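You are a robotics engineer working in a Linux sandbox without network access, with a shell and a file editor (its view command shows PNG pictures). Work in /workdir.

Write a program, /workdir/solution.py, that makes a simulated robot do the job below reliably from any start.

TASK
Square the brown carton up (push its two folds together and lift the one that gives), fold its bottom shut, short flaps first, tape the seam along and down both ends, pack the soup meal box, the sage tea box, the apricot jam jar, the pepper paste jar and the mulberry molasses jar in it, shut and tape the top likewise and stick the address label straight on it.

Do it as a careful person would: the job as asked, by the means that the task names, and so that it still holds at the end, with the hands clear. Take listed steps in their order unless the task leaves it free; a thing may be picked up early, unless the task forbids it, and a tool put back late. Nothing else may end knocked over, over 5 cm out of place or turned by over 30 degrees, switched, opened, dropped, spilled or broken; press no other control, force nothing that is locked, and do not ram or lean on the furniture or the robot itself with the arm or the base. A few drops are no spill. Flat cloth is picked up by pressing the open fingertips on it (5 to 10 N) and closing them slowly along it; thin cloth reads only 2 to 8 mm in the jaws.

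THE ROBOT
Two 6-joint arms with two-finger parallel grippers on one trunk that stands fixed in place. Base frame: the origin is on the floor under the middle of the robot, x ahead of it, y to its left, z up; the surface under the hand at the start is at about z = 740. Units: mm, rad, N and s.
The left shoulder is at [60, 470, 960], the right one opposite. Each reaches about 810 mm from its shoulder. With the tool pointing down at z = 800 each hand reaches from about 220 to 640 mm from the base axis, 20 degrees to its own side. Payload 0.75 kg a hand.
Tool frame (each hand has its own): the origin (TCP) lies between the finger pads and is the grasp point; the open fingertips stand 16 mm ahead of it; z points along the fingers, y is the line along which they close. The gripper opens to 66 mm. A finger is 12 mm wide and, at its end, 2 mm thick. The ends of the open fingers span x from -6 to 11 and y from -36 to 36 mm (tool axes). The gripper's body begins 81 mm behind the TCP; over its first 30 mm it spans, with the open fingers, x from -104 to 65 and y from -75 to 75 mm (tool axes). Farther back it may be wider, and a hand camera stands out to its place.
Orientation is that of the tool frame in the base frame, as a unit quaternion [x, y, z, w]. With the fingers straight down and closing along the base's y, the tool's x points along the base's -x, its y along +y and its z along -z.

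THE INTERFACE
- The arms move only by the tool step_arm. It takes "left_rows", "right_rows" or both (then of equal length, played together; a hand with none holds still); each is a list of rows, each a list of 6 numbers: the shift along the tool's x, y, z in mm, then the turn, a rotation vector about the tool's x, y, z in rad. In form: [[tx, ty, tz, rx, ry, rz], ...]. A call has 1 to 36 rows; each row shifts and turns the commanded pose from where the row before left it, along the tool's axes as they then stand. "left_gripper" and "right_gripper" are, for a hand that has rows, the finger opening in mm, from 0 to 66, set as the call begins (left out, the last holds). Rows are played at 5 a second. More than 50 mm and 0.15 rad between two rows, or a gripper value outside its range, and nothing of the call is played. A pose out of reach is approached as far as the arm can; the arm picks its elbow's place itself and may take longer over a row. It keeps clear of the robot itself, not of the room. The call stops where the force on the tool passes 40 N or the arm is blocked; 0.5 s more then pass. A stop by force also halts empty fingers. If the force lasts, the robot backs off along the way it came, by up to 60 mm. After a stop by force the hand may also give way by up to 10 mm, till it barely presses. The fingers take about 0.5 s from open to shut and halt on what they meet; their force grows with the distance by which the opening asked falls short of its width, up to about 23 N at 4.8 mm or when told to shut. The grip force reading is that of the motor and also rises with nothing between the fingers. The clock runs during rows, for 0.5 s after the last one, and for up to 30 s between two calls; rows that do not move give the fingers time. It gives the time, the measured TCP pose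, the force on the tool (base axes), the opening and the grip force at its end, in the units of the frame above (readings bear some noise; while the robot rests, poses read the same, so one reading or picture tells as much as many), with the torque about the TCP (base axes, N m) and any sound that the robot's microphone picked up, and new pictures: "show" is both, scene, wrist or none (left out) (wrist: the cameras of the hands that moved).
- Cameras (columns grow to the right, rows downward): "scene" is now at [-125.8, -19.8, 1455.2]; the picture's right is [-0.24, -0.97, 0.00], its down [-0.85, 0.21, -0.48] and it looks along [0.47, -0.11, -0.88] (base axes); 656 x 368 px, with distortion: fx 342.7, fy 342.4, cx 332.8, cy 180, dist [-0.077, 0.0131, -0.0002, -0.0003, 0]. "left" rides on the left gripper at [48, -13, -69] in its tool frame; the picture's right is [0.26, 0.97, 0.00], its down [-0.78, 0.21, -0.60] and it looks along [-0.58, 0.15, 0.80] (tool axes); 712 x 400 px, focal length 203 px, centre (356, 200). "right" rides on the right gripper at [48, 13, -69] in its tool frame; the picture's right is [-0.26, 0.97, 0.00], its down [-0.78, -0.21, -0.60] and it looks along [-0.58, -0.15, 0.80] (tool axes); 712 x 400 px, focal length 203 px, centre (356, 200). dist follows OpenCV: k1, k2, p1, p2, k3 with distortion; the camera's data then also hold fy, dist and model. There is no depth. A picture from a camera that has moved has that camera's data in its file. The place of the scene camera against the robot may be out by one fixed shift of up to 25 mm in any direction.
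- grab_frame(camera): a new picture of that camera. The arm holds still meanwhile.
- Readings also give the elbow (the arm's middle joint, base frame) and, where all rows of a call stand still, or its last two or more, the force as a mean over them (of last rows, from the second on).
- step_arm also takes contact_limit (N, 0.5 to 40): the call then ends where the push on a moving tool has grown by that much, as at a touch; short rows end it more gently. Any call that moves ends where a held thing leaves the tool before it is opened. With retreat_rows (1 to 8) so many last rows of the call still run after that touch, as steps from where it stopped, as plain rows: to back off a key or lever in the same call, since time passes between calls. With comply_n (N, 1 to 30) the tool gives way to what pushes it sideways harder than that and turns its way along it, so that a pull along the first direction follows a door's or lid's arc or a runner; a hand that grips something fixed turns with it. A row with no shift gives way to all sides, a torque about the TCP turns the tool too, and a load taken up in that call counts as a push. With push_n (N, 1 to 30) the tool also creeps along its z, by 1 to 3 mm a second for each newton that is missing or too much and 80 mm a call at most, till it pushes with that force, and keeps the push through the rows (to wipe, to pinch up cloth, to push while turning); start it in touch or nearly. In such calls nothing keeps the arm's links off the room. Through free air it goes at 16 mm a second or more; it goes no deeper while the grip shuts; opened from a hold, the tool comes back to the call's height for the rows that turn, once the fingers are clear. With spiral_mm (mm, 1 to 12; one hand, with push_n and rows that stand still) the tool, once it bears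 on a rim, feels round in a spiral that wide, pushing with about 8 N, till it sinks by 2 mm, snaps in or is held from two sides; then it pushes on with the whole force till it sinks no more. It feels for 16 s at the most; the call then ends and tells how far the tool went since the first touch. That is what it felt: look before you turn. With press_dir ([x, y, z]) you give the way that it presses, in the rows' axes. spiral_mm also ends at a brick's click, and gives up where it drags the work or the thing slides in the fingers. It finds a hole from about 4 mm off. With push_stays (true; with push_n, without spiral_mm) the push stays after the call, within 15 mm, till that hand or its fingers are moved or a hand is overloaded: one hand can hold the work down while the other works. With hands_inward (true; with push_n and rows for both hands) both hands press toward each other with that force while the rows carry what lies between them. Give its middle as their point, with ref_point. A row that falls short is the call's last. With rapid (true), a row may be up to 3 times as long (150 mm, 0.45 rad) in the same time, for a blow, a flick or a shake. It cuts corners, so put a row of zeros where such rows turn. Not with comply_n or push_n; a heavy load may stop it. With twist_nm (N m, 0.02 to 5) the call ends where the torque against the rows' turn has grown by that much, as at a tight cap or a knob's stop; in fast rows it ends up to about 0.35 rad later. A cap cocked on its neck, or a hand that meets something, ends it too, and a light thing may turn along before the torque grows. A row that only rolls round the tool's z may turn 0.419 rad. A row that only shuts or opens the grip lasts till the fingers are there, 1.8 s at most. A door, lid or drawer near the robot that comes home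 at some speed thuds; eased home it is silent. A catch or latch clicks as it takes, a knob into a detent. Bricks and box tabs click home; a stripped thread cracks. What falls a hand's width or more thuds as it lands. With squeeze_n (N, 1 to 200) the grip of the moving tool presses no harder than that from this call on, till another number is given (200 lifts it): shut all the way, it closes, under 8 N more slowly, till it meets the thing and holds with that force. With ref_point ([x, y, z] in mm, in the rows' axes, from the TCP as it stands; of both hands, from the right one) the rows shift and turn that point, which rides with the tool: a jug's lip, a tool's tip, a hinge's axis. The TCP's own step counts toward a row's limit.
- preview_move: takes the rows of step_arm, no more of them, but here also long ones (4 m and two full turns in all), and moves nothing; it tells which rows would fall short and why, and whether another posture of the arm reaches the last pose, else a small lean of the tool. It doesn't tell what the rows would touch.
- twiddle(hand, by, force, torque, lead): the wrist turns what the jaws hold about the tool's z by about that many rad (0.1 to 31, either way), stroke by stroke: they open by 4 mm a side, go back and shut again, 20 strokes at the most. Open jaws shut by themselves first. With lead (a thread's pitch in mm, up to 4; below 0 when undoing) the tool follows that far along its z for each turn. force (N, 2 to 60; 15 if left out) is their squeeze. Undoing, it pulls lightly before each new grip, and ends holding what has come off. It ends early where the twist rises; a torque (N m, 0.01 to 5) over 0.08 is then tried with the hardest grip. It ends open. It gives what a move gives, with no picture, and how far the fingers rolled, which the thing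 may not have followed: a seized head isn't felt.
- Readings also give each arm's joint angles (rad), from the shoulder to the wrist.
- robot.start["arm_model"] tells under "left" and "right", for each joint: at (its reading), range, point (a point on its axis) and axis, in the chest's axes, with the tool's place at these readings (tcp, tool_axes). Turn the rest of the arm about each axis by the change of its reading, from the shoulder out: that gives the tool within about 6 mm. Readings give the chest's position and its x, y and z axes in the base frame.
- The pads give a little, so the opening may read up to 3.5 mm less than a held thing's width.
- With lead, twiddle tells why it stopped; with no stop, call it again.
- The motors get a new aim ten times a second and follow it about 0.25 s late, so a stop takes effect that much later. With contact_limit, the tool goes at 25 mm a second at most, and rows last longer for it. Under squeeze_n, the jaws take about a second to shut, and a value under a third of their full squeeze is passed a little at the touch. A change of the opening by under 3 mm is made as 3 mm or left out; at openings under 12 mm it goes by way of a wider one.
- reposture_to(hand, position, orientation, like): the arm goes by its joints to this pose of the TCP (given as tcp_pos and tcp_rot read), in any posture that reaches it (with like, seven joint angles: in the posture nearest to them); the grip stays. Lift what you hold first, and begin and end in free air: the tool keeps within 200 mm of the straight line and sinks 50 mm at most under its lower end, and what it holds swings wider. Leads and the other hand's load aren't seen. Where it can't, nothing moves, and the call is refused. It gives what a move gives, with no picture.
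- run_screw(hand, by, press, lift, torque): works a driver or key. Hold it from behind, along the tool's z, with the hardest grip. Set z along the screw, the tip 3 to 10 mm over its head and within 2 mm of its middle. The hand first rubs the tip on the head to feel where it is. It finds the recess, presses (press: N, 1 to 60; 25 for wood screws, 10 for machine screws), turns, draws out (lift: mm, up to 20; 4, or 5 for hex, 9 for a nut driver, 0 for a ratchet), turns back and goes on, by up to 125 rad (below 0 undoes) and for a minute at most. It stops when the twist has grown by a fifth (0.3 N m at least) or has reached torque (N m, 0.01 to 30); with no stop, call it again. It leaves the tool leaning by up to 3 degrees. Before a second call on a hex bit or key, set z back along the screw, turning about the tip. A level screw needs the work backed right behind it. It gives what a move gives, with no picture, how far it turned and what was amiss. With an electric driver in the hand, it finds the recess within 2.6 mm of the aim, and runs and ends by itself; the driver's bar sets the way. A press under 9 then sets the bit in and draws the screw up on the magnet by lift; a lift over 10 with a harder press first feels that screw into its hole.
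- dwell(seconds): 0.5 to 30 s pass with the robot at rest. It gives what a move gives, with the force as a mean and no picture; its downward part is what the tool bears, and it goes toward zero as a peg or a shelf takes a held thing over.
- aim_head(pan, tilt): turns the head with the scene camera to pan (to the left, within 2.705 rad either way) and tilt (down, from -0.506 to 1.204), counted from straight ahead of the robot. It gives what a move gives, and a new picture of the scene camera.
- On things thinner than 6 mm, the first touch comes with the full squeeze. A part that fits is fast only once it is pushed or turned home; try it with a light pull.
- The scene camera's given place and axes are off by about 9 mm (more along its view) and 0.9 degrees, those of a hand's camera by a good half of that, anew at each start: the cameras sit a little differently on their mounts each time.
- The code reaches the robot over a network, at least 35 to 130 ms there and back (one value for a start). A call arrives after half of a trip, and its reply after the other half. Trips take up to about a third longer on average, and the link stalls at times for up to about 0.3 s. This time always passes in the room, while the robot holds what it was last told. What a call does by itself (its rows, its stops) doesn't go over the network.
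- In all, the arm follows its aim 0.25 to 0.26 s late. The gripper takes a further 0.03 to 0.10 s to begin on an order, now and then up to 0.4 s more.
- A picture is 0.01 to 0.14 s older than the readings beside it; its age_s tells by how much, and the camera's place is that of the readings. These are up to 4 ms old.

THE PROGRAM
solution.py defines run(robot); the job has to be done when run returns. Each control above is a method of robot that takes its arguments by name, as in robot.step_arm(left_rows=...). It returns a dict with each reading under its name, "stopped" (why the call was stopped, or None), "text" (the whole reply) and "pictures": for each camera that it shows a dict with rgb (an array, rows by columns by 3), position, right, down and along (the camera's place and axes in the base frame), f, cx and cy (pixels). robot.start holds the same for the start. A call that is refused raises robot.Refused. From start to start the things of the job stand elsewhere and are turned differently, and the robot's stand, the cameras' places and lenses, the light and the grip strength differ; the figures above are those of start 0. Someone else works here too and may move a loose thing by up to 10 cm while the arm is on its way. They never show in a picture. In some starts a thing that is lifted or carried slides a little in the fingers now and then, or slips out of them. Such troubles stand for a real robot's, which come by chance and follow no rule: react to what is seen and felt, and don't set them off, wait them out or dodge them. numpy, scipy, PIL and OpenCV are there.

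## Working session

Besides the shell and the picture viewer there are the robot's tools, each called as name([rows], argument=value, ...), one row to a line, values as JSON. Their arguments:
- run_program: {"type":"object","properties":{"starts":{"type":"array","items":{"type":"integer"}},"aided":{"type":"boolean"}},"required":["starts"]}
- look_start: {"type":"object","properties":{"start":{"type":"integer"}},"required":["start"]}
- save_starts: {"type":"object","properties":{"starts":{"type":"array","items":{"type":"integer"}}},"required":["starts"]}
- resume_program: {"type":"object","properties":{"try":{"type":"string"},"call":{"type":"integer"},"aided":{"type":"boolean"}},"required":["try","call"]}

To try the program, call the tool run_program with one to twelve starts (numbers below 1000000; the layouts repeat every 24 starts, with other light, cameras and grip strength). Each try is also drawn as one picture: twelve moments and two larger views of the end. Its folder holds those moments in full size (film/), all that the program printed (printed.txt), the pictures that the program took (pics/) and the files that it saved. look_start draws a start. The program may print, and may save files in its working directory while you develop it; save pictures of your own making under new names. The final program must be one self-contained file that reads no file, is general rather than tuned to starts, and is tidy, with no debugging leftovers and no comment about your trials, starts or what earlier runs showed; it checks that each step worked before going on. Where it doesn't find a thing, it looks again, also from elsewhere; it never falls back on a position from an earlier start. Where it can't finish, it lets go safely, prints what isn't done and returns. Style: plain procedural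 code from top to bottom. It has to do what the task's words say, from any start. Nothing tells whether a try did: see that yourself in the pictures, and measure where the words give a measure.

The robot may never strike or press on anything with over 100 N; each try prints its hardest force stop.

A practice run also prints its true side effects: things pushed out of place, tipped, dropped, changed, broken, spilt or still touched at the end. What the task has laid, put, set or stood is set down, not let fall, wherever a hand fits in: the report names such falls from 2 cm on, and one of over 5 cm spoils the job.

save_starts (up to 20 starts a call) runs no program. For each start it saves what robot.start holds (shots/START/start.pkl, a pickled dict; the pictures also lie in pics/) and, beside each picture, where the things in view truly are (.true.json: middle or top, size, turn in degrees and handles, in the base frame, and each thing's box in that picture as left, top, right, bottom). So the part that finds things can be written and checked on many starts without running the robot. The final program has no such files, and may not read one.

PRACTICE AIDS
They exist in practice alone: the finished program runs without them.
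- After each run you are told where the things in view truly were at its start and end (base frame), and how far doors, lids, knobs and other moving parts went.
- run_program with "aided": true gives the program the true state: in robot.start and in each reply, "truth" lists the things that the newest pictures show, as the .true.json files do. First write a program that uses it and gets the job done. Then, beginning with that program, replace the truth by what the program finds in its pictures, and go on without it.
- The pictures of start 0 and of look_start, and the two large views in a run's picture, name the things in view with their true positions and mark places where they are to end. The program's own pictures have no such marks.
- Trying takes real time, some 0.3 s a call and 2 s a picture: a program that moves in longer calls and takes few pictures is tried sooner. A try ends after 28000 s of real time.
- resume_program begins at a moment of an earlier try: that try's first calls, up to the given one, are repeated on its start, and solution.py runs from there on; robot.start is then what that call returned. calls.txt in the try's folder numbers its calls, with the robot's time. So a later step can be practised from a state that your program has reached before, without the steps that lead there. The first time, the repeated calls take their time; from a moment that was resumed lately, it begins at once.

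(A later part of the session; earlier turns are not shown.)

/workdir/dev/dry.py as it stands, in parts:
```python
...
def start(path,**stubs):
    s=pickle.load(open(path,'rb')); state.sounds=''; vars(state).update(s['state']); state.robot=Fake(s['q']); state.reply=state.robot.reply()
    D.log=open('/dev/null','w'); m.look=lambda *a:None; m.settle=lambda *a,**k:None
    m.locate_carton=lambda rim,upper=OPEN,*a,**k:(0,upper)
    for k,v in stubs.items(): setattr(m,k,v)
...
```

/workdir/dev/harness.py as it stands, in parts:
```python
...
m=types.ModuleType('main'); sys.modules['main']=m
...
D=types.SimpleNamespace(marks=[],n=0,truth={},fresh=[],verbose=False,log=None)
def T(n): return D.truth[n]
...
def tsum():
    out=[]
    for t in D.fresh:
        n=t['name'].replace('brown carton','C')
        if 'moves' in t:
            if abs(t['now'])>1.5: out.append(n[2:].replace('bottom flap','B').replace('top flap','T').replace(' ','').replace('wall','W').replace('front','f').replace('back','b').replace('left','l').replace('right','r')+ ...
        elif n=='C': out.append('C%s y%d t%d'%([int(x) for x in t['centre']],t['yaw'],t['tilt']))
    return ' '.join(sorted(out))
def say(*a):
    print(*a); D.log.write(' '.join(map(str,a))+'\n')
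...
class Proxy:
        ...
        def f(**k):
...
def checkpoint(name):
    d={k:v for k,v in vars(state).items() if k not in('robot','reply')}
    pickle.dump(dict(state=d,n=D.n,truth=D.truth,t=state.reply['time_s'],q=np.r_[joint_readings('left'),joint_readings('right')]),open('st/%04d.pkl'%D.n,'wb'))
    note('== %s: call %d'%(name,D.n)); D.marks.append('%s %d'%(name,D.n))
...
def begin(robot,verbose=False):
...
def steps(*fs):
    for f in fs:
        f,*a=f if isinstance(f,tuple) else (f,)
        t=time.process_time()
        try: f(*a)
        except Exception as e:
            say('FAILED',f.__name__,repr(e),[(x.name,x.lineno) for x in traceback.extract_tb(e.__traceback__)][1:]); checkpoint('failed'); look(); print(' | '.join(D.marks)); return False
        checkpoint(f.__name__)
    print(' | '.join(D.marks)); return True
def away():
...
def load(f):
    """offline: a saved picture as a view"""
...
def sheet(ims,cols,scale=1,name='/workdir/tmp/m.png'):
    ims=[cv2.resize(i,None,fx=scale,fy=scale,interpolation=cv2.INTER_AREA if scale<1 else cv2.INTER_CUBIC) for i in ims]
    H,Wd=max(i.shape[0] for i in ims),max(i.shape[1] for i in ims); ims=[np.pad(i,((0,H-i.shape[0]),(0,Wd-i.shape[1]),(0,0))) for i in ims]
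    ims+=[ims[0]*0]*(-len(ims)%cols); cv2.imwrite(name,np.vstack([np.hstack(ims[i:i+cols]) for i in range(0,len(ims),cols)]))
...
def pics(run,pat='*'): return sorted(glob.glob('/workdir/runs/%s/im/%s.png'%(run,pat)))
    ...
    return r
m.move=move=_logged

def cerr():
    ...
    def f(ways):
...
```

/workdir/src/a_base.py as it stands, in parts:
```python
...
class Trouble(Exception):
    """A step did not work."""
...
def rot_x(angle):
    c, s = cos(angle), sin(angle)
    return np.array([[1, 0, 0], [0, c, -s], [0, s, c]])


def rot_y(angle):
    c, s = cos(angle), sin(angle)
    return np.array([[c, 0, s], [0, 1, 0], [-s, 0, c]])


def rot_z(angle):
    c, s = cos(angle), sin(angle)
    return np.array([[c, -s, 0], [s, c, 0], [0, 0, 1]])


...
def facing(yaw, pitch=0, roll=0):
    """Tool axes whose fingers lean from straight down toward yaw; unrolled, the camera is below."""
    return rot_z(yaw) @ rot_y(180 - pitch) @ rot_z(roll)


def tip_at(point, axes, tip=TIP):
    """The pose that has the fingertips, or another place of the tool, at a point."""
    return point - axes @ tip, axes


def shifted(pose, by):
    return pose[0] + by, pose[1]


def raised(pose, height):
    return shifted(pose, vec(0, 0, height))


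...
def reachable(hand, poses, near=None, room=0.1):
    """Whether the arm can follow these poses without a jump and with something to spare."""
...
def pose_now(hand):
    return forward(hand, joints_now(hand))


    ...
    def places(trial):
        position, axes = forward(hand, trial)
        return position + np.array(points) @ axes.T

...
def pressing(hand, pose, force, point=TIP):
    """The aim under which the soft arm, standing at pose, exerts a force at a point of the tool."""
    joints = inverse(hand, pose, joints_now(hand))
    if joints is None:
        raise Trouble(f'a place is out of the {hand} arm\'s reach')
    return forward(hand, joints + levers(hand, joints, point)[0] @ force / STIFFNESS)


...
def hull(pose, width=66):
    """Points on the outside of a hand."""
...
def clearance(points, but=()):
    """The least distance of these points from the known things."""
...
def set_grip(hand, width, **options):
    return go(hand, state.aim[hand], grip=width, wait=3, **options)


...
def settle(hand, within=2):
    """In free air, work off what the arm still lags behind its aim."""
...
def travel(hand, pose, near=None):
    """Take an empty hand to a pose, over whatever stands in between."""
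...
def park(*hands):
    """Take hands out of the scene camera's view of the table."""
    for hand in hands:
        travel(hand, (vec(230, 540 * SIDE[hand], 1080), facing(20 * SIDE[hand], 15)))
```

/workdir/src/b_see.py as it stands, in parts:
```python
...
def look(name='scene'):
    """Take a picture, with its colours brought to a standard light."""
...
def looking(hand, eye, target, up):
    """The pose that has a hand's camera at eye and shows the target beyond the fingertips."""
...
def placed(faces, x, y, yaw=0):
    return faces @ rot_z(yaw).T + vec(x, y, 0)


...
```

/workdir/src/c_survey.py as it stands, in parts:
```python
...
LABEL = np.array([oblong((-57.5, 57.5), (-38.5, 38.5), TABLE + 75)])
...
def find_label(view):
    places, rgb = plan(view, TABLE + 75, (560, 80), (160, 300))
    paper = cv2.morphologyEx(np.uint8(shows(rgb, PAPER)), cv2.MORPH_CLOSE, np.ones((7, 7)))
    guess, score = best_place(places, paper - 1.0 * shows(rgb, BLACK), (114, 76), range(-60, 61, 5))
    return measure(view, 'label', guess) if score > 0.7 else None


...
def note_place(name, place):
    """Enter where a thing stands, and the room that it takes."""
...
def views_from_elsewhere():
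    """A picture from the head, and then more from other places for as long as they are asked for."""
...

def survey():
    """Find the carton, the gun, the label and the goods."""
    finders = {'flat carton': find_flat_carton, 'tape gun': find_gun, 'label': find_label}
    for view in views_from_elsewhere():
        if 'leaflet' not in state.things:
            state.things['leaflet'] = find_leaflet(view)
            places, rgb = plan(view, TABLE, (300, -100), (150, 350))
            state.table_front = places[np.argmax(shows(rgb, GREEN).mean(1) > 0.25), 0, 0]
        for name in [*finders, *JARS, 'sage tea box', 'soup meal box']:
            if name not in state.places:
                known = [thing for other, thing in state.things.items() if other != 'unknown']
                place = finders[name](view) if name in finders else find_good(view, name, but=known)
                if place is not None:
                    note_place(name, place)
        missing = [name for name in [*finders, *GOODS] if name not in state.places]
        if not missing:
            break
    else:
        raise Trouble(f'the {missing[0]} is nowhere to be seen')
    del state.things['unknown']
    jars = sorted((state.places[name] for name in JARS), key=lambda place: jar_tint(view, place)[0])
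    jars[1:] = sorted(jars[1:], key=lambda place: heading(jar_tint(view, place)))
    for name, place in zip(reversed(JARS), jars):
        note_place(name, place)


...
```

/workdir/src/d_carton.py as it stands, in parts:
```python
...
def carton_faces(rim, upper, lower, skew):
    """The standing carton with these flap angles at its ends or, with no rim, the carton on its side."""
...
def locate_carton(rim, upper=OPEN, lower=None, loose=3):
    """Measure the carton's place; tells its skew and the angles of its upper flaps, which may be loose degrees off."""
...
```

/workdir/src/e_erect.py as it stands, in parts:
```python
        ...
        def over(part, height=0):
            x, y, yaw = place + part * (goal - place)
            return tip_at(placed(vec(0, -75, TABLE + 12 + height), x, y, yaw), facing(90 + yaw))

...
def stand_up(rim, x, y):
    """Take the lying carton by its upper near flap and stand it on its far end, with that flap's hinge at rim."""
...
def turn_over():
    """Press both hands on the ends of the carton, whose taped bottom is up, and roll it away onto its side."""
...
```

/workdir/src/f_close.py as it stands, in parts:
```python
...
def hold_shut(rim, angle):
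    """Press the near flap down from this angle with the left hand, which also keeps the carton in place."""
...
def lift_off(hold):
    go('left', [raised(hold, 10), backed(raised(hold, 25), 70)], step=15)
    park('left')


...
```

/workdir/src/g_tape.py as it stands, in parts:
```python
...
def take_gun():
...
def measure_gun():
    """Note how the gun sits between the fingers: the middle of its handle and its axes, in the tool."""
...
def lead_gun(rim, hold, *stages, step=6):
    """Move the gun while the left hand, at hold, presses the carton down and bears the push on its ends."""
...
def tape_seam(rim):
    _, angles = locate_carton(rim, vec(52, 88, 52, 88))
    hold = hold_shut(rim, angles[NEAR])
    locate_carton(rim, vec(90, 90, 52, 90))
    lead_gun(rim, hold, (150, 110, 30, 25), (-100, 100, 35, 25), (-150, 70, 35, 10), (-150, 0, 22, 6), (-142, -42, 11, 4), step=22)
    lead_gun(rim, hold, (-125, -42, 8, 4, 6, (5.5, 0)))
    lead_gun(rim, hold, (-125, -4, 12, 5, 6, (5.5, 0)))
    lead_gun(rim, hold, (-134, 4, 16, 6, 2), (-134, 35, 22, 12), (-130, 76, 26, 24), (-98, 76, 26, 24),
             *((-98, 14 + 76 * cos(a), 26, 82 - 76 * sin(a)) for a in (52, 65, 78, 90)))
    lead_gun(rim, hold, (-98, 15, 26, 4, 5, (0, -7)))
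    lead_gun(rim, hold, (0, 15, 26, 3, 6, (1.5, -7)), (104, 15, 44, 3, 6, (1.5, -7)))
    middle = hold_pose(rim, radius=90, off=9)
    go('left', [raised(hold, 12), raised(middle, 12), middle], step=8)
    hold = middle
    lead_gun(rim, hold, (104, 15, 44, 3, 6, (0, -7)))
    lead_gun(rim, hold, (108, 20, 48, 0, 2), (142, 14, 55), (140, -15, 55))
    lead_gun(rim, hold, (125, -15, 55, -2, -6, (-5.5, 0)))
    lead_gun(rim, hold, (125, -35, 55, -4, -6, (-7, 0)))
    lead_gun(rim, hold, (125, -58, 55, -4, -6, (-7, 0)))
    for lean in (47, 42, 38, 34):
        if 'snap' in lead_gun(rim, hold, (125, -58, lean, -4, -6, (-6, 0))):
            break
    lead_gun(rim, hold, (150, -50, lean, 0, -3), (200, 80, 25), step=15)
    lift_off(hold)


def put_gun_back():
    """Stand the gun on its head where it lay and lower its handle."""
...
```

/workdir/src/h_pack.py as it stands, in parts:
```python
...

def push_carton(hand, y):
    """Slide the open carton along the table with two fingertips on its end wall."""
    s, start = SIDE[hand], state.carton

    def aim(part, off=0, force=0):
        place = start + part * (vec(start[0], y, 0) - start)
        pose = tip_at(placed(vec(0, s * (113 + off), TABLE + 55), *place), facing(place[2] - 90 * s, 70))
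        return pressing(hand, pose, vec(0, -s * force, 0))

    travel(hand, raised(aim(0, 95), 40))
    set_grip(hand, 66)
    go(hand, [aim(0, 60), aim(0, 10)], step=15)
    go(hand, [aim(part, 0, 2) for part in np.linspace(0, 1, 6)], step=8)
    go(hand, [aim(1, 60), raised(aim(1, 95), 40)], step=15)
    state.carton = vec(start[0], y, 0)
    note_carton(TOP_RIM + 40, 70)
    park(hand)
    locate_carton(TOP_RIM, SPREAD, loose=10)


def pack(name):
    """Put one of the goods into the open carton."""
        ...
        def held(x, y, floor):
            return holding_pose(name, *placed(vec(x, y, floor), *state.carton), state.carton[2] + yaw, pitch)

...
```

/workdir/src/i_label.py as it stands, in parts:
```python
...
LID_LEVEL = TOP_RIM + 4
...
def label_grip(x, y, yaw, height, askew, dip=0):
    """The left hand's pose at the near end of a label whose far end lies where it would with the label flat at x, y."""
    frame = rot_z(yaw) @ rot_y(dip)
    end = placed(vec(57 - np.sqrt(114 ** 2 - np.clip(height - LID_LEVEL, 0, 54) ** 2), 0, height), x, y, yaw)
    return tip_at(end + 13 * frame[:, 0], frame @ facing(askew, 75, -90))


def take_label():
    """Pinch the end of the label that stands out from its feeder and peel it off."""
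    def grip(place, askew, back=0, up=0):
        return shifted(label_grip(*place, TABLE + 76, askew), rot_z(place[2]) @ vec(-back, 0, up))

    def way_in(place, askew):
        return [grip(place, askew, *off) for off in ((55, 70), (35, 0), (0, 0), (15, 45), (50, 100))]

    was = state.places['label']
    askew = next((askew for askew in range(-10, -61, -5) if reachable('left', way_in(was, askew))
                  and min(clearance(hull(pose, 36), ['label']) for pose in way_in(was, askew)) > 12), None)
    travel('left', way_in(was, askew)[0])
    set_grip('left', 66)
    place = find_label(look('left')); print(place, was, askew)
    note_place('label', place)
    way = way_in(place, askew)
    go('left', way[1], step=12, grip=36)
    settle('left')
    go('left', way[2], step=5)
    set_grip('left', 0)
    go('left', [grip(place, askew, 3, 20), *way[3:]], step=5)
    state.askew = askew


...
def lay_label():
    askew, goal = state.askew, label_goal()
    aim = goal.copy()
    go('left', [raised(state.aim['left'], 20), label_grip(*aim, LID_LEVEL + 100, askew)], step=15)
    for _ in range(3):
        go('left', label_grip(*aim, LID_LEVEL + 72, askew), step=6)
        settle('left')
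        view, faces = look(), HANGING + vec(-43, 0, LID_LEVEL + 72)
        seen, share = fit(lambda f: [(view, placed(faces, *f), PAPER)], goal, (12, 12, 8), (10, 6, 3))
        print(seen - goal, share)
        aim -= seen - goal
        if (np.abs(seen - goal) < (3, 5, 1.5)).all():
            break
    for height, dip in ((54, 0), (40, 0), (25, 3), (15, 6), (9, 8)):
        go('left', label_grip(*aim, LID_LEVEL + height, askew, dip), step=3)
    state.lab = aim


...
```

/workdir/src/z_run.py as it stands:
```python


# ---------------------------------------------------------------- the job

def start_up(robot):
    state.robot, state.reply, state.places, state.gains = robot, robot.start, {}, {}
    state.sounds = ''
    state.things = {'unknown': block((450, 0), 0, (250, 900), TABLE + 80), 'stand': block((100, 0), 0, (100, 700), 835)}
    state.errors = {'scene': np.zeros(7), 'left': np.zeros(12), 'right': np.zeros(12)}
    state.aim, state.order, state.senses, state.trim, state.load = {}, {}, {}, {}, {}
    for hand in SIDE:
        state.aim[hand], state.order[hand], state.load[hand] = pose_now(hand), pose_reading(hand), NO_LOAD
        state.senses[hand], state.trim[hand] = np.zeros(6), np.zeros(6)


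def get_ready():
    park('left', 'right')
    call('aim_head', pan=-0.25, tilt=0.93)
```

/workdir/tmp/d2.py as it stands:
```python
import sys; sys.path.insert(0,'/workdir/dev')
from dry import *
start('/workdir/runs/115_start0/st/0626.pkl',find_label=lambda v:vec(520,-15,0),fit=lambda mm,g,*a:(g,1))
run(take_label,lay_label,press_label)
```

```bash
cd /workdir; python3 - <<'E'
s=open('src/i_label.py').read()
s=s.replace("((55, 70), (35, 0), (0, 0), (15, 45), (50, 100))]","((55, 70), (25, 0), (0, 0), (15, 45), (50, 140))]")
s=s.replace("    was = state.places['label']\n","    was, posture = state.places['label'], vec(1.1, 0.8, 1.6, 1.2, -1, 0.7)\n")
s=s.replace("reachable('left', way_in(was, askew))","reachable('left', way_in(was, askew), posture)")
s=s.replace("> 12), None)","> 8), None)")
s=s.replace("travel('left', way_in(was, askew)[0])","travel('left', way_in(was, askew)[0], posture)")
s=s.replace("    go('left', [raised(state.aim['left'], 20), label_grip(*aim, LID_LEVEL + 100, askew)], step=15)\n","    travel('left', label_grip(*aim, LID_LEVEL + 120, askew))\n")
open('src/i_label.py','w').write(s)
E
python3 tmp/d2.py
```

```text
[520. -15.   0.] [520.2 -13.3   0.4] -10
[0. 0. 0.] 1
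29 calls take_label left reach 506 room 0.27 clear -8 label@[473 -12 808] | lay_label left reach 553 room 0.27 clear 35 label@[428  -9 847] | press_label right reach 415 room 0.69 clear 54 label@[ 409 -129  862] | press_label left reach 547 room 0.30 clear 38 label@[425 -27 853]
```

resume_program(try="115_start0", call=625, aided=true)

```text
start 0: the program ran to its end; ended at 1252 s after 58 calls; force stops 0; side effects: none; picture: runs/116_start0/film.png
truly, at the start (base frame, mm): brown carton middle [395.0, -225.0, 742.0], turned -90.0 degrees; soup meal box middle [424.0, 32.0, 754.0], turned -46.0 degrees; brown carton inside top [350.0, -225.0, 818.0], turned -90.0 degrees; sage tea box middle [385.0, 181.0, 753.0], turned 118.0 degrees; apricot jam jar middle [268.0, 204.0, 770.0], turned 156.0 degrees; pepper paste jar middle [531.0, 94.0, 770.0], turned 77.0 degrees; mulberry molasses jar middle [290.0, 120.0, 770.0], turned -90.0 degrees; address label middle [520.0, -15.0, 815.0], turned -90.0 degrees; brown carton left bottom flap middle [310.0, -190.0, 748.0], turned to 0.0 degrees (shut 90.0, open 0.0); brown carton left wall middle [395.0, -190.0, 748.0], turned to 2.0 degrees (shut 90.0, open 0.0); brown carton front bottom flap middle [306.0, -225.0, 742.0], turned to 0.0 degrees (shut 90.0, open 0.0); brown carton left top flap middle [480.0, -190.0, 748.0], turned to 0.0 degrees (shut 90.0, open 0.0); brown carton front top flap middle [484.0, -225.0, 742.0], turned to 0.0 degrees (shut 90.0, open 0.0); label feeder middle [546.0, -15.0, 777.0], turned -90.0 degrees; brown carton back bottom flap middle [306.0, -375.0, 751.0], turned to 0.0 degrees (shut 90.0, open 0.0); brown carton back wall middle [395.0, -375.0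, 751.0], turned to 178.0 degrees (shut 90.0, open 0.0)
truly, at the end (base frame, mm): brown carton middle [434.0, -186.0, 792.0], turned -87.0 degrees; address label middle [381.0, -184.0, 845.0], turned -173.0 degrees; red tape gun middle [419.0, -604.0, 769.0], turned 9.0 degrees; brown carton right top flap middle [361.0, -264.0, 839.0], turned to 90.0 degrees (shut 90.0, open 0.0); brown carton right wall middle [363.0, -302.0, 792.0], turned to 89.6 degrees (shut 90.0, open 0.0); brown carton back top flap middle [318.0, -193.0, 843.0], turned to 90.2 degrees (shut 90.0, open 0.0)
truly, parts that move: brown carton left bottom flap turns from 90 (shut) to 0 (open) degrees: 0 at the start, 0 to 89.7 on the way, 89.7 at the end; brown carton left wall turns from 90 (shut) to 0 (open) degrees: 2 at the start, 2 to 89.6 on the way, 89.6 at the end; brown carton front bottom flap turns from 90 (shut) to 0 (open) degrees: 0 at the start, 0 to 0 on the way, 0 at the end; brown carton left top flap turns from 90 (shut) to 0 (open) degrees: 0 at the start, 0 to 90 on the way, 90 at the end; brown carton front top flap turns from 90 (shut) to 0 (open) degrees: 0 at the start, 0 to 90.3 on the way, 90.3 at the end; brown carton back bottom flap turns from 90 (shut) to 0 (open) degrees: 0 at the start, 0 to 0 on the way, 0 at the end; brown carton back wall turns from 90 (shut) to 0 (open) degrees: 178 at the start, 90.4 to 178 on the way, 90.4 at the end; brown carton right top flap turns from 90 (shut) to 0 (open) degrees: 90 at the start, 90 to 90 on the way, 90 at the end
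[ 389.1 -188.4  -86.3]
[521.3 -14.    0.1] [520.2 -13.3   0.4] -10
#638 [392.0, -197.0, 896.0] -177.0 31 [868.0, 923.0] | C[433, -185, 792] y-87 [1.3, 0.3]
[11.4 -6.7 -4. ] 0.7142857142857143
#641 [382.0, -191.0, 893.0] -173.0 33 [864.0, 922.0] | C[433, -185, 792] y-87 [-3.6, -0.3]
[-0.1  2.4 -0.8] 0.8095238095238095
#644 [383.0, -193.0, 876.0] -172.0 30 [849.0, 904.0] | C[433, -185, 792] y-87 [1.8, -0.4]
#646 [380.0, -190.0, 867.0] -173.0 24 [844.0, 889.0] | C[433, -185, 792] y-87 [2.8, 0.3]
#648 [378.0, -187.0, 858.0] -173.0 13 [844.0, 872.0] | C[433, -185, 792] y-87 [2.3, -0.1]
#650 [380.0, -185.0, 855.0] -173.0 7 [844.0, 865.0] | C[433, -185, 792] y-87 [1.9, -1.4]
#652 [380.0, -184.0, 852.0] -173.0 2 [844.0, 860.0] | C[433, -185, 792] y-87 [4.9, -1.5]
#655 [381.0, -184.0, 852.0] -173.0 2 [844.0, 861.0] | C[433, -185, 792] y-87 [3.8, 0.7]
#657 [381.0, -185.0, 852.0] -173.0 2 [844.0, 860.0] | C[434, -185, 792] y-87 [4.0, 22.0]
#659 [381.0, -185.0, 852.0] -173.0 2 [844.0, 860.0] | C[434, -186, 792] y-87 [3.6, -3.9]
#661 [381.0, -185.0, 852.0] -173.0 2 [844.0, 860.0] | C[434, -186, 792] y-87 [3.3, 17.7]
#663 [381.0, -185.0, 852.0] -173.0 2 [844.0, 860.0] | C[434, -186, 792] y-87 [3.0, -4.5]
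#665 [381.0, -185.0, 852.0] -173.0 2 [844.0, 860.0] | C[434, -186, 792] y-87 [3.1, 19.2]
#667 [381.0, -184.0, 850.0] -173.0 0 [844.0, 856.0] | C[434, -186, 792] y-87 [-4.3, 18.8]
#669 [381.0, -184.0, 847.0] -173.0 0 [844.0, 850.0] | C[434, -186, 792] y-87 [-4.8, 20.1]
#671 [381.0, -184.0, 847.0] -173.0 0 [844.0, 849.0] | C[434, -186, 792] y-87 [-3.6, 19.8]
#673 [381.0, -184.0, 846.0] -173.0 0 [844.0, 849.0] | C[434, -186, 792] y-87 [-2.8, 19.3]
#676 [381.0, -184.0, 845.0] -173.0 0 [844.0, 846.0] | C[434, -186, 792] y-87 [0.8, 20.6]
#678 [381.0, -184.0, 845.0] -173.0 0 [844.0, 845.0] | C[434, -186, 792] y-87 [0.8, 20.0]
#680 [381.0, -184.0, 845.0] -173.0 0 [844.0, 845.0] | C[434, -186, 792] y-87 [2.4, -3.8]
take_label 633 | on 633 | lay_label 652 | press_label 681
```

```bash
cd /workdir; cat > src/i_label.py <<'E'


# ---------------------------------------------------------------- the label

LID_LEVEL = TOP_RIM + 4
# The label as it hangs from the fingers, about the middle of its held end.
HANGING = np.array([[(xa, -38.5, za), (xb, -38.5, zb), (xb, 38.5, zb), (xa, 38.5, za)]
                    for (xa, za), (xb, zb) in itertools.pairwise(((0, 0), (35, -14), (68, -33), (100, -54)))])


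def label_goal():
    """Where the label belongs: lengthwise on the far half of the top."""
    return vec(*placed(vec(29, 0, 0), *state.carton)[:2], state.carton[2] - 90)


def label_grip(place, height, askew, dip=0):
    """The left hand's pose at the near end of a label whose far end is where it would be if it lay flat at place."""
    frame = rot_z(place[2]) @ rot_y(dip)
    end = placed(vec(57 - np.sqrt(114 ** 2 - np.clip(height - LID_LEVEL, 0, 54) ** 2), 0, height), *place)
    return tip_at(end + 13 * frame[:, 0], frame @ facing(askew, 75, -90))


def take_label():
    """Pinch the end of the label that stands out from its feeder and peel it off; tells how askew it is held."""
    def way(place, askew):
        return [shifted(label_grip(place, TABLE + 76, askew), rot_z(place[2]) @ vec(-back, 0, up))
                for back, up in ((55, 70), (25, 0), (0, 0), (3, 20), (15, 45), (50, 140))]

    def room(askew):
        if not reachable('left', way(was, askew), posture, 0.06):
            return -100
        return min(8, *(clearance(hull(pose, 36), ['label']) for pose in way(was, askew))) + 0.01 * askew

    posture = vec(1.1, 0.8, 1.6, 1.2, -1, 0.7)
    for _ in range(4):
        was = find_anywhere('label', find_label)
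        askew = max(range(-10, -66, -5), key=room)
        travel('left', way(was, askew)[0], posture)
        set_grip('left', 66)
        place = find_label(look('left'))
        if place is not None and (np.abs(place - was) < (15, 15, 6)).all():
            _, before, at, *peel = way(place, askew)
            go('left', before, step=12, grip=36)
            settle('left')
            go('left', at, step=5)
            set_grip('left', 0)
            go('left', peel, step=5)
            return askew
        park('left')
    raise Trouble('the label cannot be taken')


def lay_label(askew):
    """Hold the label over its place, line it up by the right hand's camera and lower it; tells if it was in hand."""
    while not reachable('left', [label_grip(label_goal() + vec(10, -10, -4), LID_LEVEL + 9, askew, 8)], room=0.04):
        park('left')
        push_carton('right', state.carton[1] + 40, SHUT)
    goal = aim = label_goal()
    travel('left', label_grip(aim, LID_LEVEL + 120, askew))
    above = vec(*goal[:2], LID_LEVEL + 45)
    travel('right', looking('right', above + vec(0, -50, 190), above, vec(0, -1, 0)))
    set_grip('right', 66)
    for _ in range(4):
        go('left', label_grip(aim, LID_LEVEL + 72, askew), step=6)
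        settle('left')
        view = look('right')
        seen, share = max((fit(lambda f: [(view, placed(HANGING + vec(-43, 0, LID_LEVEL + f[3]), *f[:3]), PAPER)],
                               (*goal + vec(0, 0, turn), 74), (15, 15, 10, 4), (18, 9, 4, 3)) for turn in (0, -15, 15)),
                          key=lambda result: result[1])
        print(seen[:3] - goal, seen[3], share)
        if share < 0.4:
            return False
        aim = aim - (seen[:3] - goal)
        if (np.abs(seen[:3] - goal) < (4, 6, 2)).all():
            break
    go('left', [label_grip(aim, LID_LEVEL + height, askew, dip) for height, dip in ((54, 0), (40, 0), (25, 3), (15, 6), (6, 8))],
       step=3)
    return True


def press_label():
    """Dab the label down with the right hand, let the left one slip out from under it, and rub it all over."""
    def aim(along, height=0, force=0):
        pose = tip_at(placed(vec(along, 0, LID_LEVEL + height), *goal), facing(goal[2] + 180, 35))
        return pressing('right', pose, vec(0, 0, -force))

    def dab(*spots):
        go('right', [aim(along, *stage) for along in spots for stage in ((18,), (0,), (0, 8), (0, 8), (18,))][:-1], step=5)

    goal = label_goal()
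    travel('right', aim(45, 60))
    set_grip('right', 44)
    dab(45, 15, -15)
    pose, away = state.aim['left'], -rot_z(goal[2])[:, 0]
    go('left', raised(pose, 6), step=3, grip=14, wait=3)
    go('left', [shifted(pose, back * away + vec(0, 0, up)) for back, up in ((12, 8), (40, 12))], step=2)
    go('left', shifted(pose, 70 * away + vec(0, 0, 80)), step=15)
    go('right', aim(-15, 18), step=6)
    dab(-33, -49)
    hold = hold_shut(TOP_RIM, 90)
    for width, end in itertools.product((22, 58), (1, -1)):
        go('right', [raised(pose_now('right'), 15), aim(-10 * end, 18)], step=10, grip=width)
        go('right', [aim(-10 * end), aim(-10 * end, 0, 5), aim(56 * end, 0, 5)], step=5)
    go('right', raised(pose_now('right'), 70), step=10)
    lift_off(hold)
    park('right')


def stick_label():
    locate_carton(TOP_RIM, SHUT)
    for _ in range(3):
        if lay_label(take_label()):
            break
        park('right', 'left')
    else:
        raise Trouble('the label does not stay in the fingers')
    press_label()
    locate_carton(TOP_RIM, SHUT)
    view, goal = look(), label_goal()
    seen, share = fit(lambda f: [(view, placed(LABEL + vec(0, 0, LID_LEVEL - LABEL[0, 0, 2]), *f), PAPER)],
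                      goal, (12, 12, 8), (10, 6, 3))
    print(seen - goal, share)
    if share < 0.5 or (np.abs(seen - goal) > (15, 40, 7)).any():
        raise Trouble('the label does not sit straight on the top')
E
python3 - <<'E'
s=open('src/c_survey.py').read()
s=s.replace('''def survey():''','''def find_anywhere(name, finder):
    """Look from one place after another till a thing is found."""
    for view in views_from_elsewhere():
        place = finder(view)
        if place is not None:
            note_place(name, place)
            return place
    raise Trouble(f'the {name} is nowhere to be seen')


def survey():''')
open('src/c_survey.py','w').write(s)
s=open('src/h_pack.py').read()
s=s.replace("def push_carton(hand, y):","def push_carton(hand, y, flaps):").replace("Slide the open carton","Slide the carton")
s=s.replace("""    park(hand)
    locate_carton(TOP_RIM, SPREAD, loose=10)


def pack""","""    park(hand)
    locate_carton(TOP_RIM, flaps, loose=10)


def pack""")
open('src/h_pack.py','w').write(s)
E
cat > tmp/d2.py <<'E'
import sys; sys.path.insert(0,'/workdir/dev')
from dry import *
for L in ((520,-15,0),(646,110,28),(595,72,29),(603,50,-27),(530,-17,30),(570,135,0)):
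  start('/workdir/runs/115_start0/st/0626.pkl',find_label=lambda v:vec(*L),fit=lambda mm,g,*a:(vec(*g),1),print=lambda *a:None)
  print(L); run(stick_label); print(state.carton)
E
python3 tmp/d2.py | sed 's/label@\[[^]]*\]//g'; cat > solution.py <<'E'
import sys; sys.path.insert(0,'/workdir/dev')
from harness import *
def tr(ways):
    look(); t=T('address label'); say('#%d'%D.n,t['centre'],t['yaw'],t['tilt'],t['foot_top_z'],'|',tsum()[:22])
def run(robot):
    begin(robot); say(m.label_goal()); D.trace=tr
    steps(stick_label)
E
```

```text
(520, -15, 0)
37 calls stick_label left reach 555 room 0.26 clear -18 stand@[ 179 -113  817] | stick_label right reach 422 room 0.69 clear 49 
[ 359.2 -190.4    3.7]
(646, 110, 28)
37 calls stick_label left reach 566 room 0.11 clear -18 stand@[ 179 -113  817] | stick_label right reach 422 room 0.69 clear 92 table@[ 404 -146  832]
[ 359.2 -190.4    3.7]
(595, 72, 29)
37 calls stick_label left reach 566 room 0.09 clear -18 stand@[ 179 -113  817] | stick_label right reach 422 room 0.69 clear 92 table@[ 404 -146  832]
[ 359.2 -190.4    3.7]
(603, 50, -27)
37 calls stick_label left reach 555 room 0.26 clear -18 stand@[ 179 -113  817] | stick_label right reach 422 room 0.69 clear 92 table@[ 404 -146  832]
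[ 359.2 -190.4    3.7]
(530, -17, 30)
FAILED stick_label Trouble("a place is out of the right arm's reach") [('stick_label', 117), ('press_label', 99), ('dab', 88), ('aim', 85), ('pressing', 199)]
75 calls stick_label left reach 554 room 0.11 clear -10  | stick_label right reach 597 room 0.13 clear 13 tape @[ 352 -538  811]
[359.2 129.6   0. ]
(570, 135, 0)
37 calls stick_label left reach 555 room 0.26 clear -18 stand@[ 179 -113  817] | stick_label right reach 422 room 0.69 clear 92 table@[ 404 -146  832]
[ 359.2 -190.4    3.7]
```

```bash
cd /workdir; python3 - <<'E'
s=open('src/i_label.py').read()
s=s.replace("""    while not reachable('left', [label_grip(label_goal() + vec(10, -10, -4), LID_LEVEL + 9, askew, 8)], room=0.04):
        park('left')
        push_carton('right', state.carton[1] + 40, SHUT)
""","""    short = next((by for by in range(0, 120, 20) if reachable(
        'left', [label_grip(label_goal() + vec(8, by - 8, -3), LID_LEVEL + 6, askew, 8)], room=0.03)), 120)
    if short:
        park('left')
        push_carton('right', state.carton[1] + short + 15, SHUT)
""")
open('src/i_label.py','w').write(s)
E
python3 tmp/d2.py | sed 's/label@\[[^]]*\]//g' | grep -v calls
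```

```text
(520, -15, 0)
[ 359.2 -190.4    3.7]
(646, 110, 28)
[ 359.2 -190.4    3.7]
(595, 72, 29)
[ 359.2 -190.4    3.7]
(603, 50, -27)
[ 359.2 -190.4    3.7]
(530, -17, 30)
FAILED stick_label Trouble("a place is out of the left arm's reach") [('stick_label', 114), ('lay_label', 61), ('travel', 371)]
[359.2 -55.4   0. ]
(570, 135, 0)
[ 359.2 -190.4    3.7]
```

resume_program(try="115_start0", call=625, aided=true)

```text
start 0: the program ran to its end; ended at 1297 s after 81 calls; force stops 0; side effects: none; picture: runs/117_start0/film.png
truly, at the start (base frame, mm): brown carton middle [395.0, -225.0, 742.0], turned -90.0 degrees; soup meal box middle [424.0, 32.0, 754.0], turned -46.0 degrees; brown carton inside top [350.0, -225.0, 818.0], turned -90.0 degrees; sage tea box middle [385.0, 181.0, 753.0], turned 118.0 degrees; apricot jam jar middle [268.0, 204.0, 770.0], turned 156.0 degrees; pepper paste jar middle [531.0, 94.0, 770.0], turned 77.0 degrees; mulberry molasses jar middle [290.0, 120.0, 770.0], turned -90.0 degrees; address label middle [520.0, -15.0, 815.0], turned -90.0 degrees; brown carton left bottom flap middle [310.0, -190.0, 748.0], turned to 0.0 degrees (shut 90.0, open 0.0); brown carton left wall middle [395.0, -190.0, 748.0], turned to 2.0 degrees (shut 90.0, open 0.0); brown carton front bottom flap middle [306.0, -225.0, 742.0], turned to 0.0 degrees (shut 90.0, open 0.0); brown carton left top flap middle [480.0, -190.0, 748.0], turned to 0.0 degrees (shut 90.0, open 0.0); brown carton front top flap middle [484.0, -225.0, 742.0], turned to 0.0 degrees (shut 90.0, open 0.0); label feeder middle [546.0, -15.0, 777.0], turned -90.0 degrees; brown carton back bottom flap middle [306.0, -375.0, 751.0], turned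 to 0.0 degrees (shut 90.0, open 0.0); brown carton back wall middle [395.0, -375.0, 751.0], turned to 178.0 degrees (shut 90.0, open 0.0)
truly, at the end (base frame, mm): brown carton middle [434.0, -184.0, 792.0], turned -86.0 degrees; address label middle [388.0, -183.0, 845.0], turned -179.0 degrees; red tape gun middle [419.0, -604.0, 769.0], turned 9.0 degrees; brown carton right top flap middle [361.0, -263.0, 839.0], turned to 90.0 degrees (shut 90.0, open 0.0); brown carton right wall middle [364.0, -301.0, 792.0], turned to 89.6 degrees (shut 90.0, open 0.0); brown carton back top flap middle [318.0, -192.0, 843.0], turned to 90.3 degrees (shut 90.0, open 0.0)
truly, parts that move: brown carton left bottom flap turns from 90 (shut) to 0 (open) degrees: 0 at the start, 0 to 89.7 on the way, 89.7 at the end; brown carton left wall turns from 90 (shut) to 0 (open) degrees: 2 at the start, 2 to 89.6 on the way, 89.6 at the end; brown carton front bottom flap turns from 90 (shut) to 0 (open) degrees: 0 at the start, 0 to 0 on the way, 0 at the end; brown carton left top flap turns from 90 (shut) to 0 (open) degrees: 0 at the start, 0 to 90 on the way, 90 at the end; brown carton front top flap turns from 90 (shut) to 0 (open) degrees: 0 at the start, 0 to 90.3 on the way, 90.3 at the end; brown carton back bottom flap turns from 90 (shut) to 0 (open) degrees: 0 at the start, 0 to 0 on the way, 0 at the end; brown carton back wall turns from 90 (shut) to 0 (open) degrees: 178 at the start, 90.4 to 178 on the way, 90.4 at the end; brown carton right top flap turns from 90 (shut) to 0 (open) degrees: 90 at the start, 90 to 90 on the way, 90 at the end
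[ 388.1 -188.5  -86.3]
#630 [520.0, -15.0, 815.0] -90.0 0 [814.0, 816.0] | C[433, -185, 792] y-87
#634 [520.0, -15.0, 815.0] -90.0 0 [814.0, 816.0] | C[433, -185, 792] y-87
#636 [520.0, -15.0, 815.0] -90.0 0 [814.0, 816.0] | C[433, -185, 792] y-87
#638 [520.0, -15.0, 816.0] -90.0 0 [815.0, 818.0] | C[433, -185, 792] y-87
#640 [463.0, -10.0, 932.0] -91.0 30 [905.0, 959.0] | C[433, -185, 792] y-87
#646 [392.0, -198.0, 944.0] -178.0 30 [917.0, 971.0] | C[433, -185, 792] y-87
#648 [392.0, -197.0, 895.0] -178.0 31 [868.0, 922.0] | C[433, -185, 792] y-87
[ 4.7 -3.7  1.1] 79.00774028629182 0.9523809523809523
#652 [386.0, -194.0, 895.0] -179.0 31 [867.0, 922.0] | C[433, -185, 792] y-87
[-1.1 -0.9 -0.1] 80.2282418931302 0.9523809523809523
#656 [388.0, -185.0, 852.0] -179.0 2 [844.0, 860.0] | C[434, -186, 792] y-87
#659 [388.0, -186.0, 852.0] -179.0 2 [844.0, 860.0] | C[434, -186, 792] y-87
#662 [388.0, -186.0, 852.0] 180.0 1 [844.0, 859.0] | C[434, -187, 792] y-87
#664 [388.0, -186.0, 850.0] 180.0 0 [844.0, 856.0] | C[434, -187, 792] y-87
#666 [388.0, -185.0, 847.0] 180.0 0 [844.0, 850.0] | C[434, -187, 792] y-87
#668 [388.0, -185.0, 847.0] 180.0 0 [844.0, 850.0] | C[434, -187, 792] y-87
#670 [388.0, -185.0, 846.0] 180.0 0 [844.0, 847.0] | C[434, -187, 792] y-87
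#672 [388.0, -185.0, 845.0] 180.0 0 [844.0, 845.0] | C[434, -187, 792] y-87
#676 [388.0, -185.0, 845.0] 180.0 0 [844.0, 845.0] | C[434, -187, 792] y-87
#678 [388.0, -185.0, 845.0] 180.0 0 [844.0, 845.0] | C[434, -187, 792] y-87
#680 [388.0, -185.0, 845.0] 180.0 0 [844.0, 845.0] | C[434, -187, 792] y-87
#682 [388.0, -185.0, 845.0] 180.0 0 [844.0, 845.0] | C[434, -186, 792] y-87
#684 [388.0, -185.0, 845.0] 180.0 0 [844.0, 845.0] | C[434, -187, 792] y-87
#686 [388.0, -185.0, 845.0] 180.0 0 [844.0, 845.0] | C[434, -187, 792] y-87
#688 [388.0, -184.0, 845.0] -180.0 0 [844.0, 845.0] | C[434, -185, 792] y-87
#690 [388.0, -184.0, 845.0] -179.0 0 [844.0, 845.0] | C[433, -184, 792] y-86
#692 [388.0, -184.0, 845.0] -179.0 0 [844.0, 845.0] | C[433, -185, 792] y-86
#694 [388.0, -184.0, 845.0] -179.0 0 [844.0, 845.0] | C[433, -185, 792] y-86
#696 [388.0, -183.0, 845.0] -179.0 0 [844.0, 845.0] | C[434, -184, 792] y-86
#698 [388.0, -183.0, 845.0] -179.0 0 [844.0, 845.0] | C[434, -184, 792] y-86
#700 [388.0, -183.0, 845.0] -179.0 0 [844.0, 845.0] | C[434, -184, 792] y-86
[ 2.7  4.9 -3.4] 1.0
stick_label 704
```

```bash
cd /workdir; python3 - <<'E'
import sys; sys.path.insert(0,'/workdir/dev')
from harness import *
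r=[cv2.imread(f) for f in pics('117*','*r')]
sheet([r[-1],cv2.resize(cv2.imread(pics('117*','*s')[-1])[100:234,230:468],(712,400),interpolation=cv2.INTER_CUBIC)],2,0.7)
E
```

```text
(no output)
```

View /workdir/tmp/m.png

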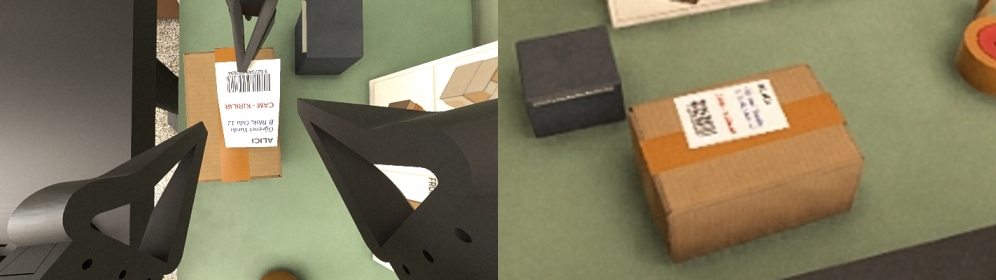

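```bash
cd /workdir; cat > tmp/t1.py <<'E'
import sys; sys.path.insert(0,'/workdir/dev')
from harness import *
for f in pics('117*','*r'):
    v=load(f); state.carton=vec(359.2,-190.4,3.7); goal=label_goal()
    c,sh=fit(lambda f:[(v,placed(carton_faces(TOP_RIM,SHUT,SHUT,0)+vec(0,0,2),*f),CARD)],state.carton,(12,12,6),(14,7,3))
    print('carton',c,sh,T('brown carton')['yaw'])
    seen,share=fit(lambda f: [(v, placed(HANGING + vec(-43, 0, LID_LEVEL + f[3]), *f[:3]), PAPER)],(*goal, 74), (15, 15, 10, 4), (18, 9, 4, 3))
    print(seen,share,T('address label'))
    seen,share=fit(lambda f: [(v, placed(HANGING@rot_x(f[4]).T + vec(-43, 0, LID_LEVEL + f[3]), *f[:3]), PAPER)],(*goal, 74,0), (15, 15, 10, 4,5), (18, 9, 4, 3))
    print(seen,share)
E
python3 tmp/t1.py
```

```text
carton [ 357.5 -191.3    4. ] 0.5527950310559007 -87.0
[ 392.7 -192.2  -85.5   79. ] 0.9523809523809523 {'name': 'address label', 'centre': [392.0, -197.0, 894.0], 'size': [76.0, 114.0, 0.0], 'yaw': -178.0, 'tilt': 31, 'foot_top_z': [867.0, 921.0]}
[ 391.  -192.3  -87.3   78.9    3.3] 0.9523809523809523
carton [ 357.6 -191.4    4.1] 0.5962732919254659 -87.0
[ 386.9 -189.5  -86.8   80.2] 0.9523809523809523 {'name': 'address label', 'centre': [386.0, -194.0, 895.0], 'size': [76.0, 114.0, 0.0], 'yaw': -179.0, 'tilt': 30, 'foot_top_z': [868.0, 923.0]}
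[ 385.4 -189.6  -88.4   80.4    3. ] 0.9523809523809523
```

```bash
cd /workdir; grep -h "heard" runs/101_start0/log.txt | cut -c1-130; echo; grep -h "heard" runs/108_start0/log.txt | grep -v "^#[0-9]* T" | cut -c1-130; grep -h -i "snap" runs/113_start0/printed.txt runs/113_start0/calls.txt | head -3
```

```text
#305 tape_seam.lead_gun l[ 290 -143  934] F[-2  1 34] w40 r[ 358  -74 1105] F[ -4  -3 -11] w23 heard: rip
#306 T1.55 L34 heard: rip u-124 z-44 x1 lean12 give-6 pitch18 C[282, -182, 866] y-91
#307 tape_seam.lead_gun l[ 292 -142  934] F[-2 -1 32] w40 r[ 357  -78 1142] F[ -6  -4 -12] w23 heard: rip
#308 T1.30 L32 heard: rip u-125 z-7 x-3 lean13 give-7 pitch18 C[282, -182, 866] y-91
#312 tape_seam.lead_gun l[ 290 -144  935] F[-1  7 25] w40 r[ 352 -156 1156] F[-3 -3  5] w22 heard: rip
#313 T0.65 L25 heard: rip u-97 z16 x-3 lean25 give-4 pitch17 C[281, -182, 866] y-91
#314 tape_seam.lead_gun l[ 290 -144  935] F[-2  1 27] w40 r[ 347 -357 1135] F[2 2 8] w23 heard: rip, rip, rip, rip, rip, rip
#315 tape_seam.lead_gun l[ 290 -144  935] F[-1  1 26] w40 r[ 349 -426 1119] F[1 2 6] w23 heard: rip, rip
#316 T0.94 L26 heard: rip, rip u105 z15 x0 lean45 give-6 pitch16 C[281, -182, 866] y-91
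#322 tape_seam.lead_gun l[ 341 -154  935] F[-3  8 22] w40 r[ 346 -478 1060] F[ 1 -9 -2] w23 heard: rip
#323 T-2.09 L22 heard: rip u125 z-14 x7 lean55 give6 pitch15 C[281, -180, 866] y-91
#324 tape_seam.lead_gun l[ 341 -154  935] F[-2  9 21] w40 r[ 346 -479 1040] F[ 1 -7 -1] w23 heard: rip
#325 T-1.18 L21 heard: rip u125 z-35 x7 lean55 give6 pitch15 C[281, -179, 866] y-91
#326 tape_seam.lead_gun l[ 341 -154  936] F[-2  9 22] w40 r[ 346 -478 1016] F[ 0 -8 -1] w23 heard: rip
#327 T-1.32 L22 heard: rip u125 z-58 x6 lean55 give6 pitch16 C[281, -179, 866] y-91
#330 tape_seam.lead_gun l[ 340 -155  935] F[ 0  0 24] w40 r[ 347 -439 1055] F[-1 -7 -7] w23 heard: snap
#331 T-1.13 L24 heard: snap u123 z-54 x4 lean43 give6 pitch16 C[281, -179, 866] y-91

#580 tape_seam.lead_gun l[ 285 -151  860] F[ 0  2 19] w40 r[ 356 -162 1081] F[-2 -4  4] w23 heard: rip
#582 tape_seam.lead_gun l[ 286 -150  860] F[-2 -2 23] w40 r[ 363 -366 1061] F[0 1 7] w23 heard: rip, rip, rip, rip, rip, rip
#583 tape_seam.lead_gun l[ 286 -151  860] F[ 1 -3 23] w40 r[ 367 -429 1046] F[-4  2  3] w23 heard: rip, rip
#590 tape_seam.lead_gun l[ 344 -156  861] F[-2  7 17] w40 r[ 367 -484  986] F[ 1 -7 -1] w23 heard: rip
#594 tape_seam.lead_gun l[ 342 -158  861] F[-1  4 16] w40 r[ 366 -484  944] F[ 2 -9 -1] w23 heard: rip, snap, rip
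#600 tape_seam.lead_gun l[ 342 -158  861] F[ 1 -6 18] w40 r[ 361 -432  987] F[ -1 -11  -4] w23 heard: snap
#598 T-1.72 L16 heard: snap, rip u126 z-60 x4 lean54 give6 pitch12 C[433, -185, 792] y-87
#602 T-1.27 L18 heard: snap u128 z-58 x1 lean42 give7 pitch12 C[433, -185, 792] y-87
```

```bash
cd /workdir; python3 - <<'E'
import sys; sys.path.insert(0,'/workdir/dev')
from harness import *
r=cv2.rotate(cv2.imread(pics('114*','*r')[0]),cv2.ROTATE_180)
sheet([r[195:345,225:485]],1,4)
E
```

```text
(no output)
```

View /workdir/tmp/m.png

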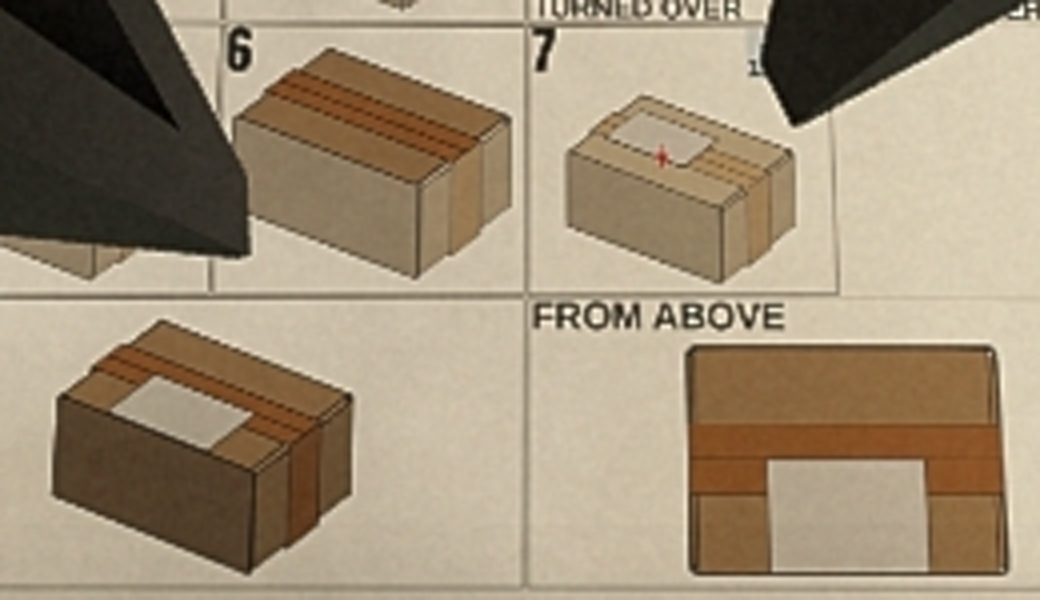

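```bash
cd /workdir; python3 - <<'E'
s=open('src/i_label.py').read()
old=s[s.index("        seen, share = max((fit(lambda f: [(view, placed(HANGING"):s.index("        print(seen[:3] - goal")]
s=s.replace(old,"""        seen, share = max((fit(model, (*goal + vec(0, 0, turn), 76, -0.26 * askew), (15, 15, 10, 4, 4), (18, 9, 4, 3))
                           for turn in (0, -15, 15)), key=lambda result: result[1])
""")
s=s.replace('''tells if it was in hand."""
''','''tells if it was in hand."""
    def model(figures):
        x, y, yaw, height, twist = figures
        return [(view, placed(HANGING @ rot_x(twist).T + vec(-43, 0, LID_LEVEL + height), x, y, yaw), PAPER)]

''')
s=s.replace("print(seen[:3] - goal, seen[3], share)","print('hanging', seen[:3] - goal, seen[3:], share)").replace("print(seen - goal, share)","print('label', seen - goal, share)")
open('src/i_label.py','w').write(s)

s=open('src/g_tape.py').read()
old=s[s.index("    lead_gun(rim, hold, (125, -35, 55"):s.index("    lead_gun(rim, hold, (150, -50")]
s=s.replace(old,"""    lead_gun(rim, hold, (125, -35, 55, -4, -6, (-7, 0)))
    for depth in (-50,) if rim == BOTTOM_RIM else (-42, -46, -50, -54):
        lead_gun(rim, hold, (125, depth, 55, -4, -6, (-7, 0)))
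    for lean in (47, 42, 38, 34):
        if 'snap' in lead_gun(rim, hold, (125, depth, lean, -4, -6, (-6, 0))):
            break
""")
open('src/g_tape.py','w').write(s)

s=open('src/z_run.py').read()
s+='''

def stand_bottom_up():
    stand_up(BOTTOM_RIM, max(345, state.table_front + 92), -185)


def stand_top_up():
    turn_over()
    stand_up(TOP_RIM, max(348, state.table_front + 92), -22)


def tape(rim):
    take_gun()
    measure_gun()
    tape_seam(rim)
    put_gun_back()
'''
open('src/z_run.py','w').write(s)

s=open('dev/harness.py').read()
s+='''
def brief():
    """what the log of this run says, in short"""
    pass
def JOB():
    return [get_ready,calibrate,survey,clear_goods,drag_flat_carton,square_up,stand_bottom_up,(fold_shut,BOTTOM_RIM),(tape,BOTTOM_RIM),stand_top_up,spread_flaps,
            *[(pack,n) for n in GOODS],(push_carton,'left',-180,SPREAD),(fold_shut,TOP_RIM),(tape,TOP_RIM),stick_label]
'''
s=s.replace("checkpoint('failed'); look(); print(' | '.join(D.marks)); return False","checkpoint('failed'); look(); return False").replace("    print(' | '.join(D.marks)); return True","    return True")
s=s.replace("m.move=move=_logged","m.move=move=_logged\nm.print=note")
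open('dev/harness.py','w').write(s)
E
cat > solution.py <<'E'
import sys; sys.path.insert(0,'/workdir/dev')
from harness import *
def run(robot):
    begin(robot); steps(*JOB())
E
cat > tmp/d2.py <<'E'
import sys; sys.path.insert(0,'/workdir/dev')
from dry import *
start('/workdir/runs/115_start0/st/0626.pkl',find_label=lambda v:vec(520,-15,0),fit=lambda mm,g,*a:(vec(*g),1),print=lambda *a:None)
run(stick_label)
E
python3 tmp/d2.py
```

```text
37 calls stick_label left reach 555 room 0.26 clear -18 stand@[ 179 -113  817] | stick_label right reach 422 room 0.69 clear 49 label@[ 417 -124  848]
```

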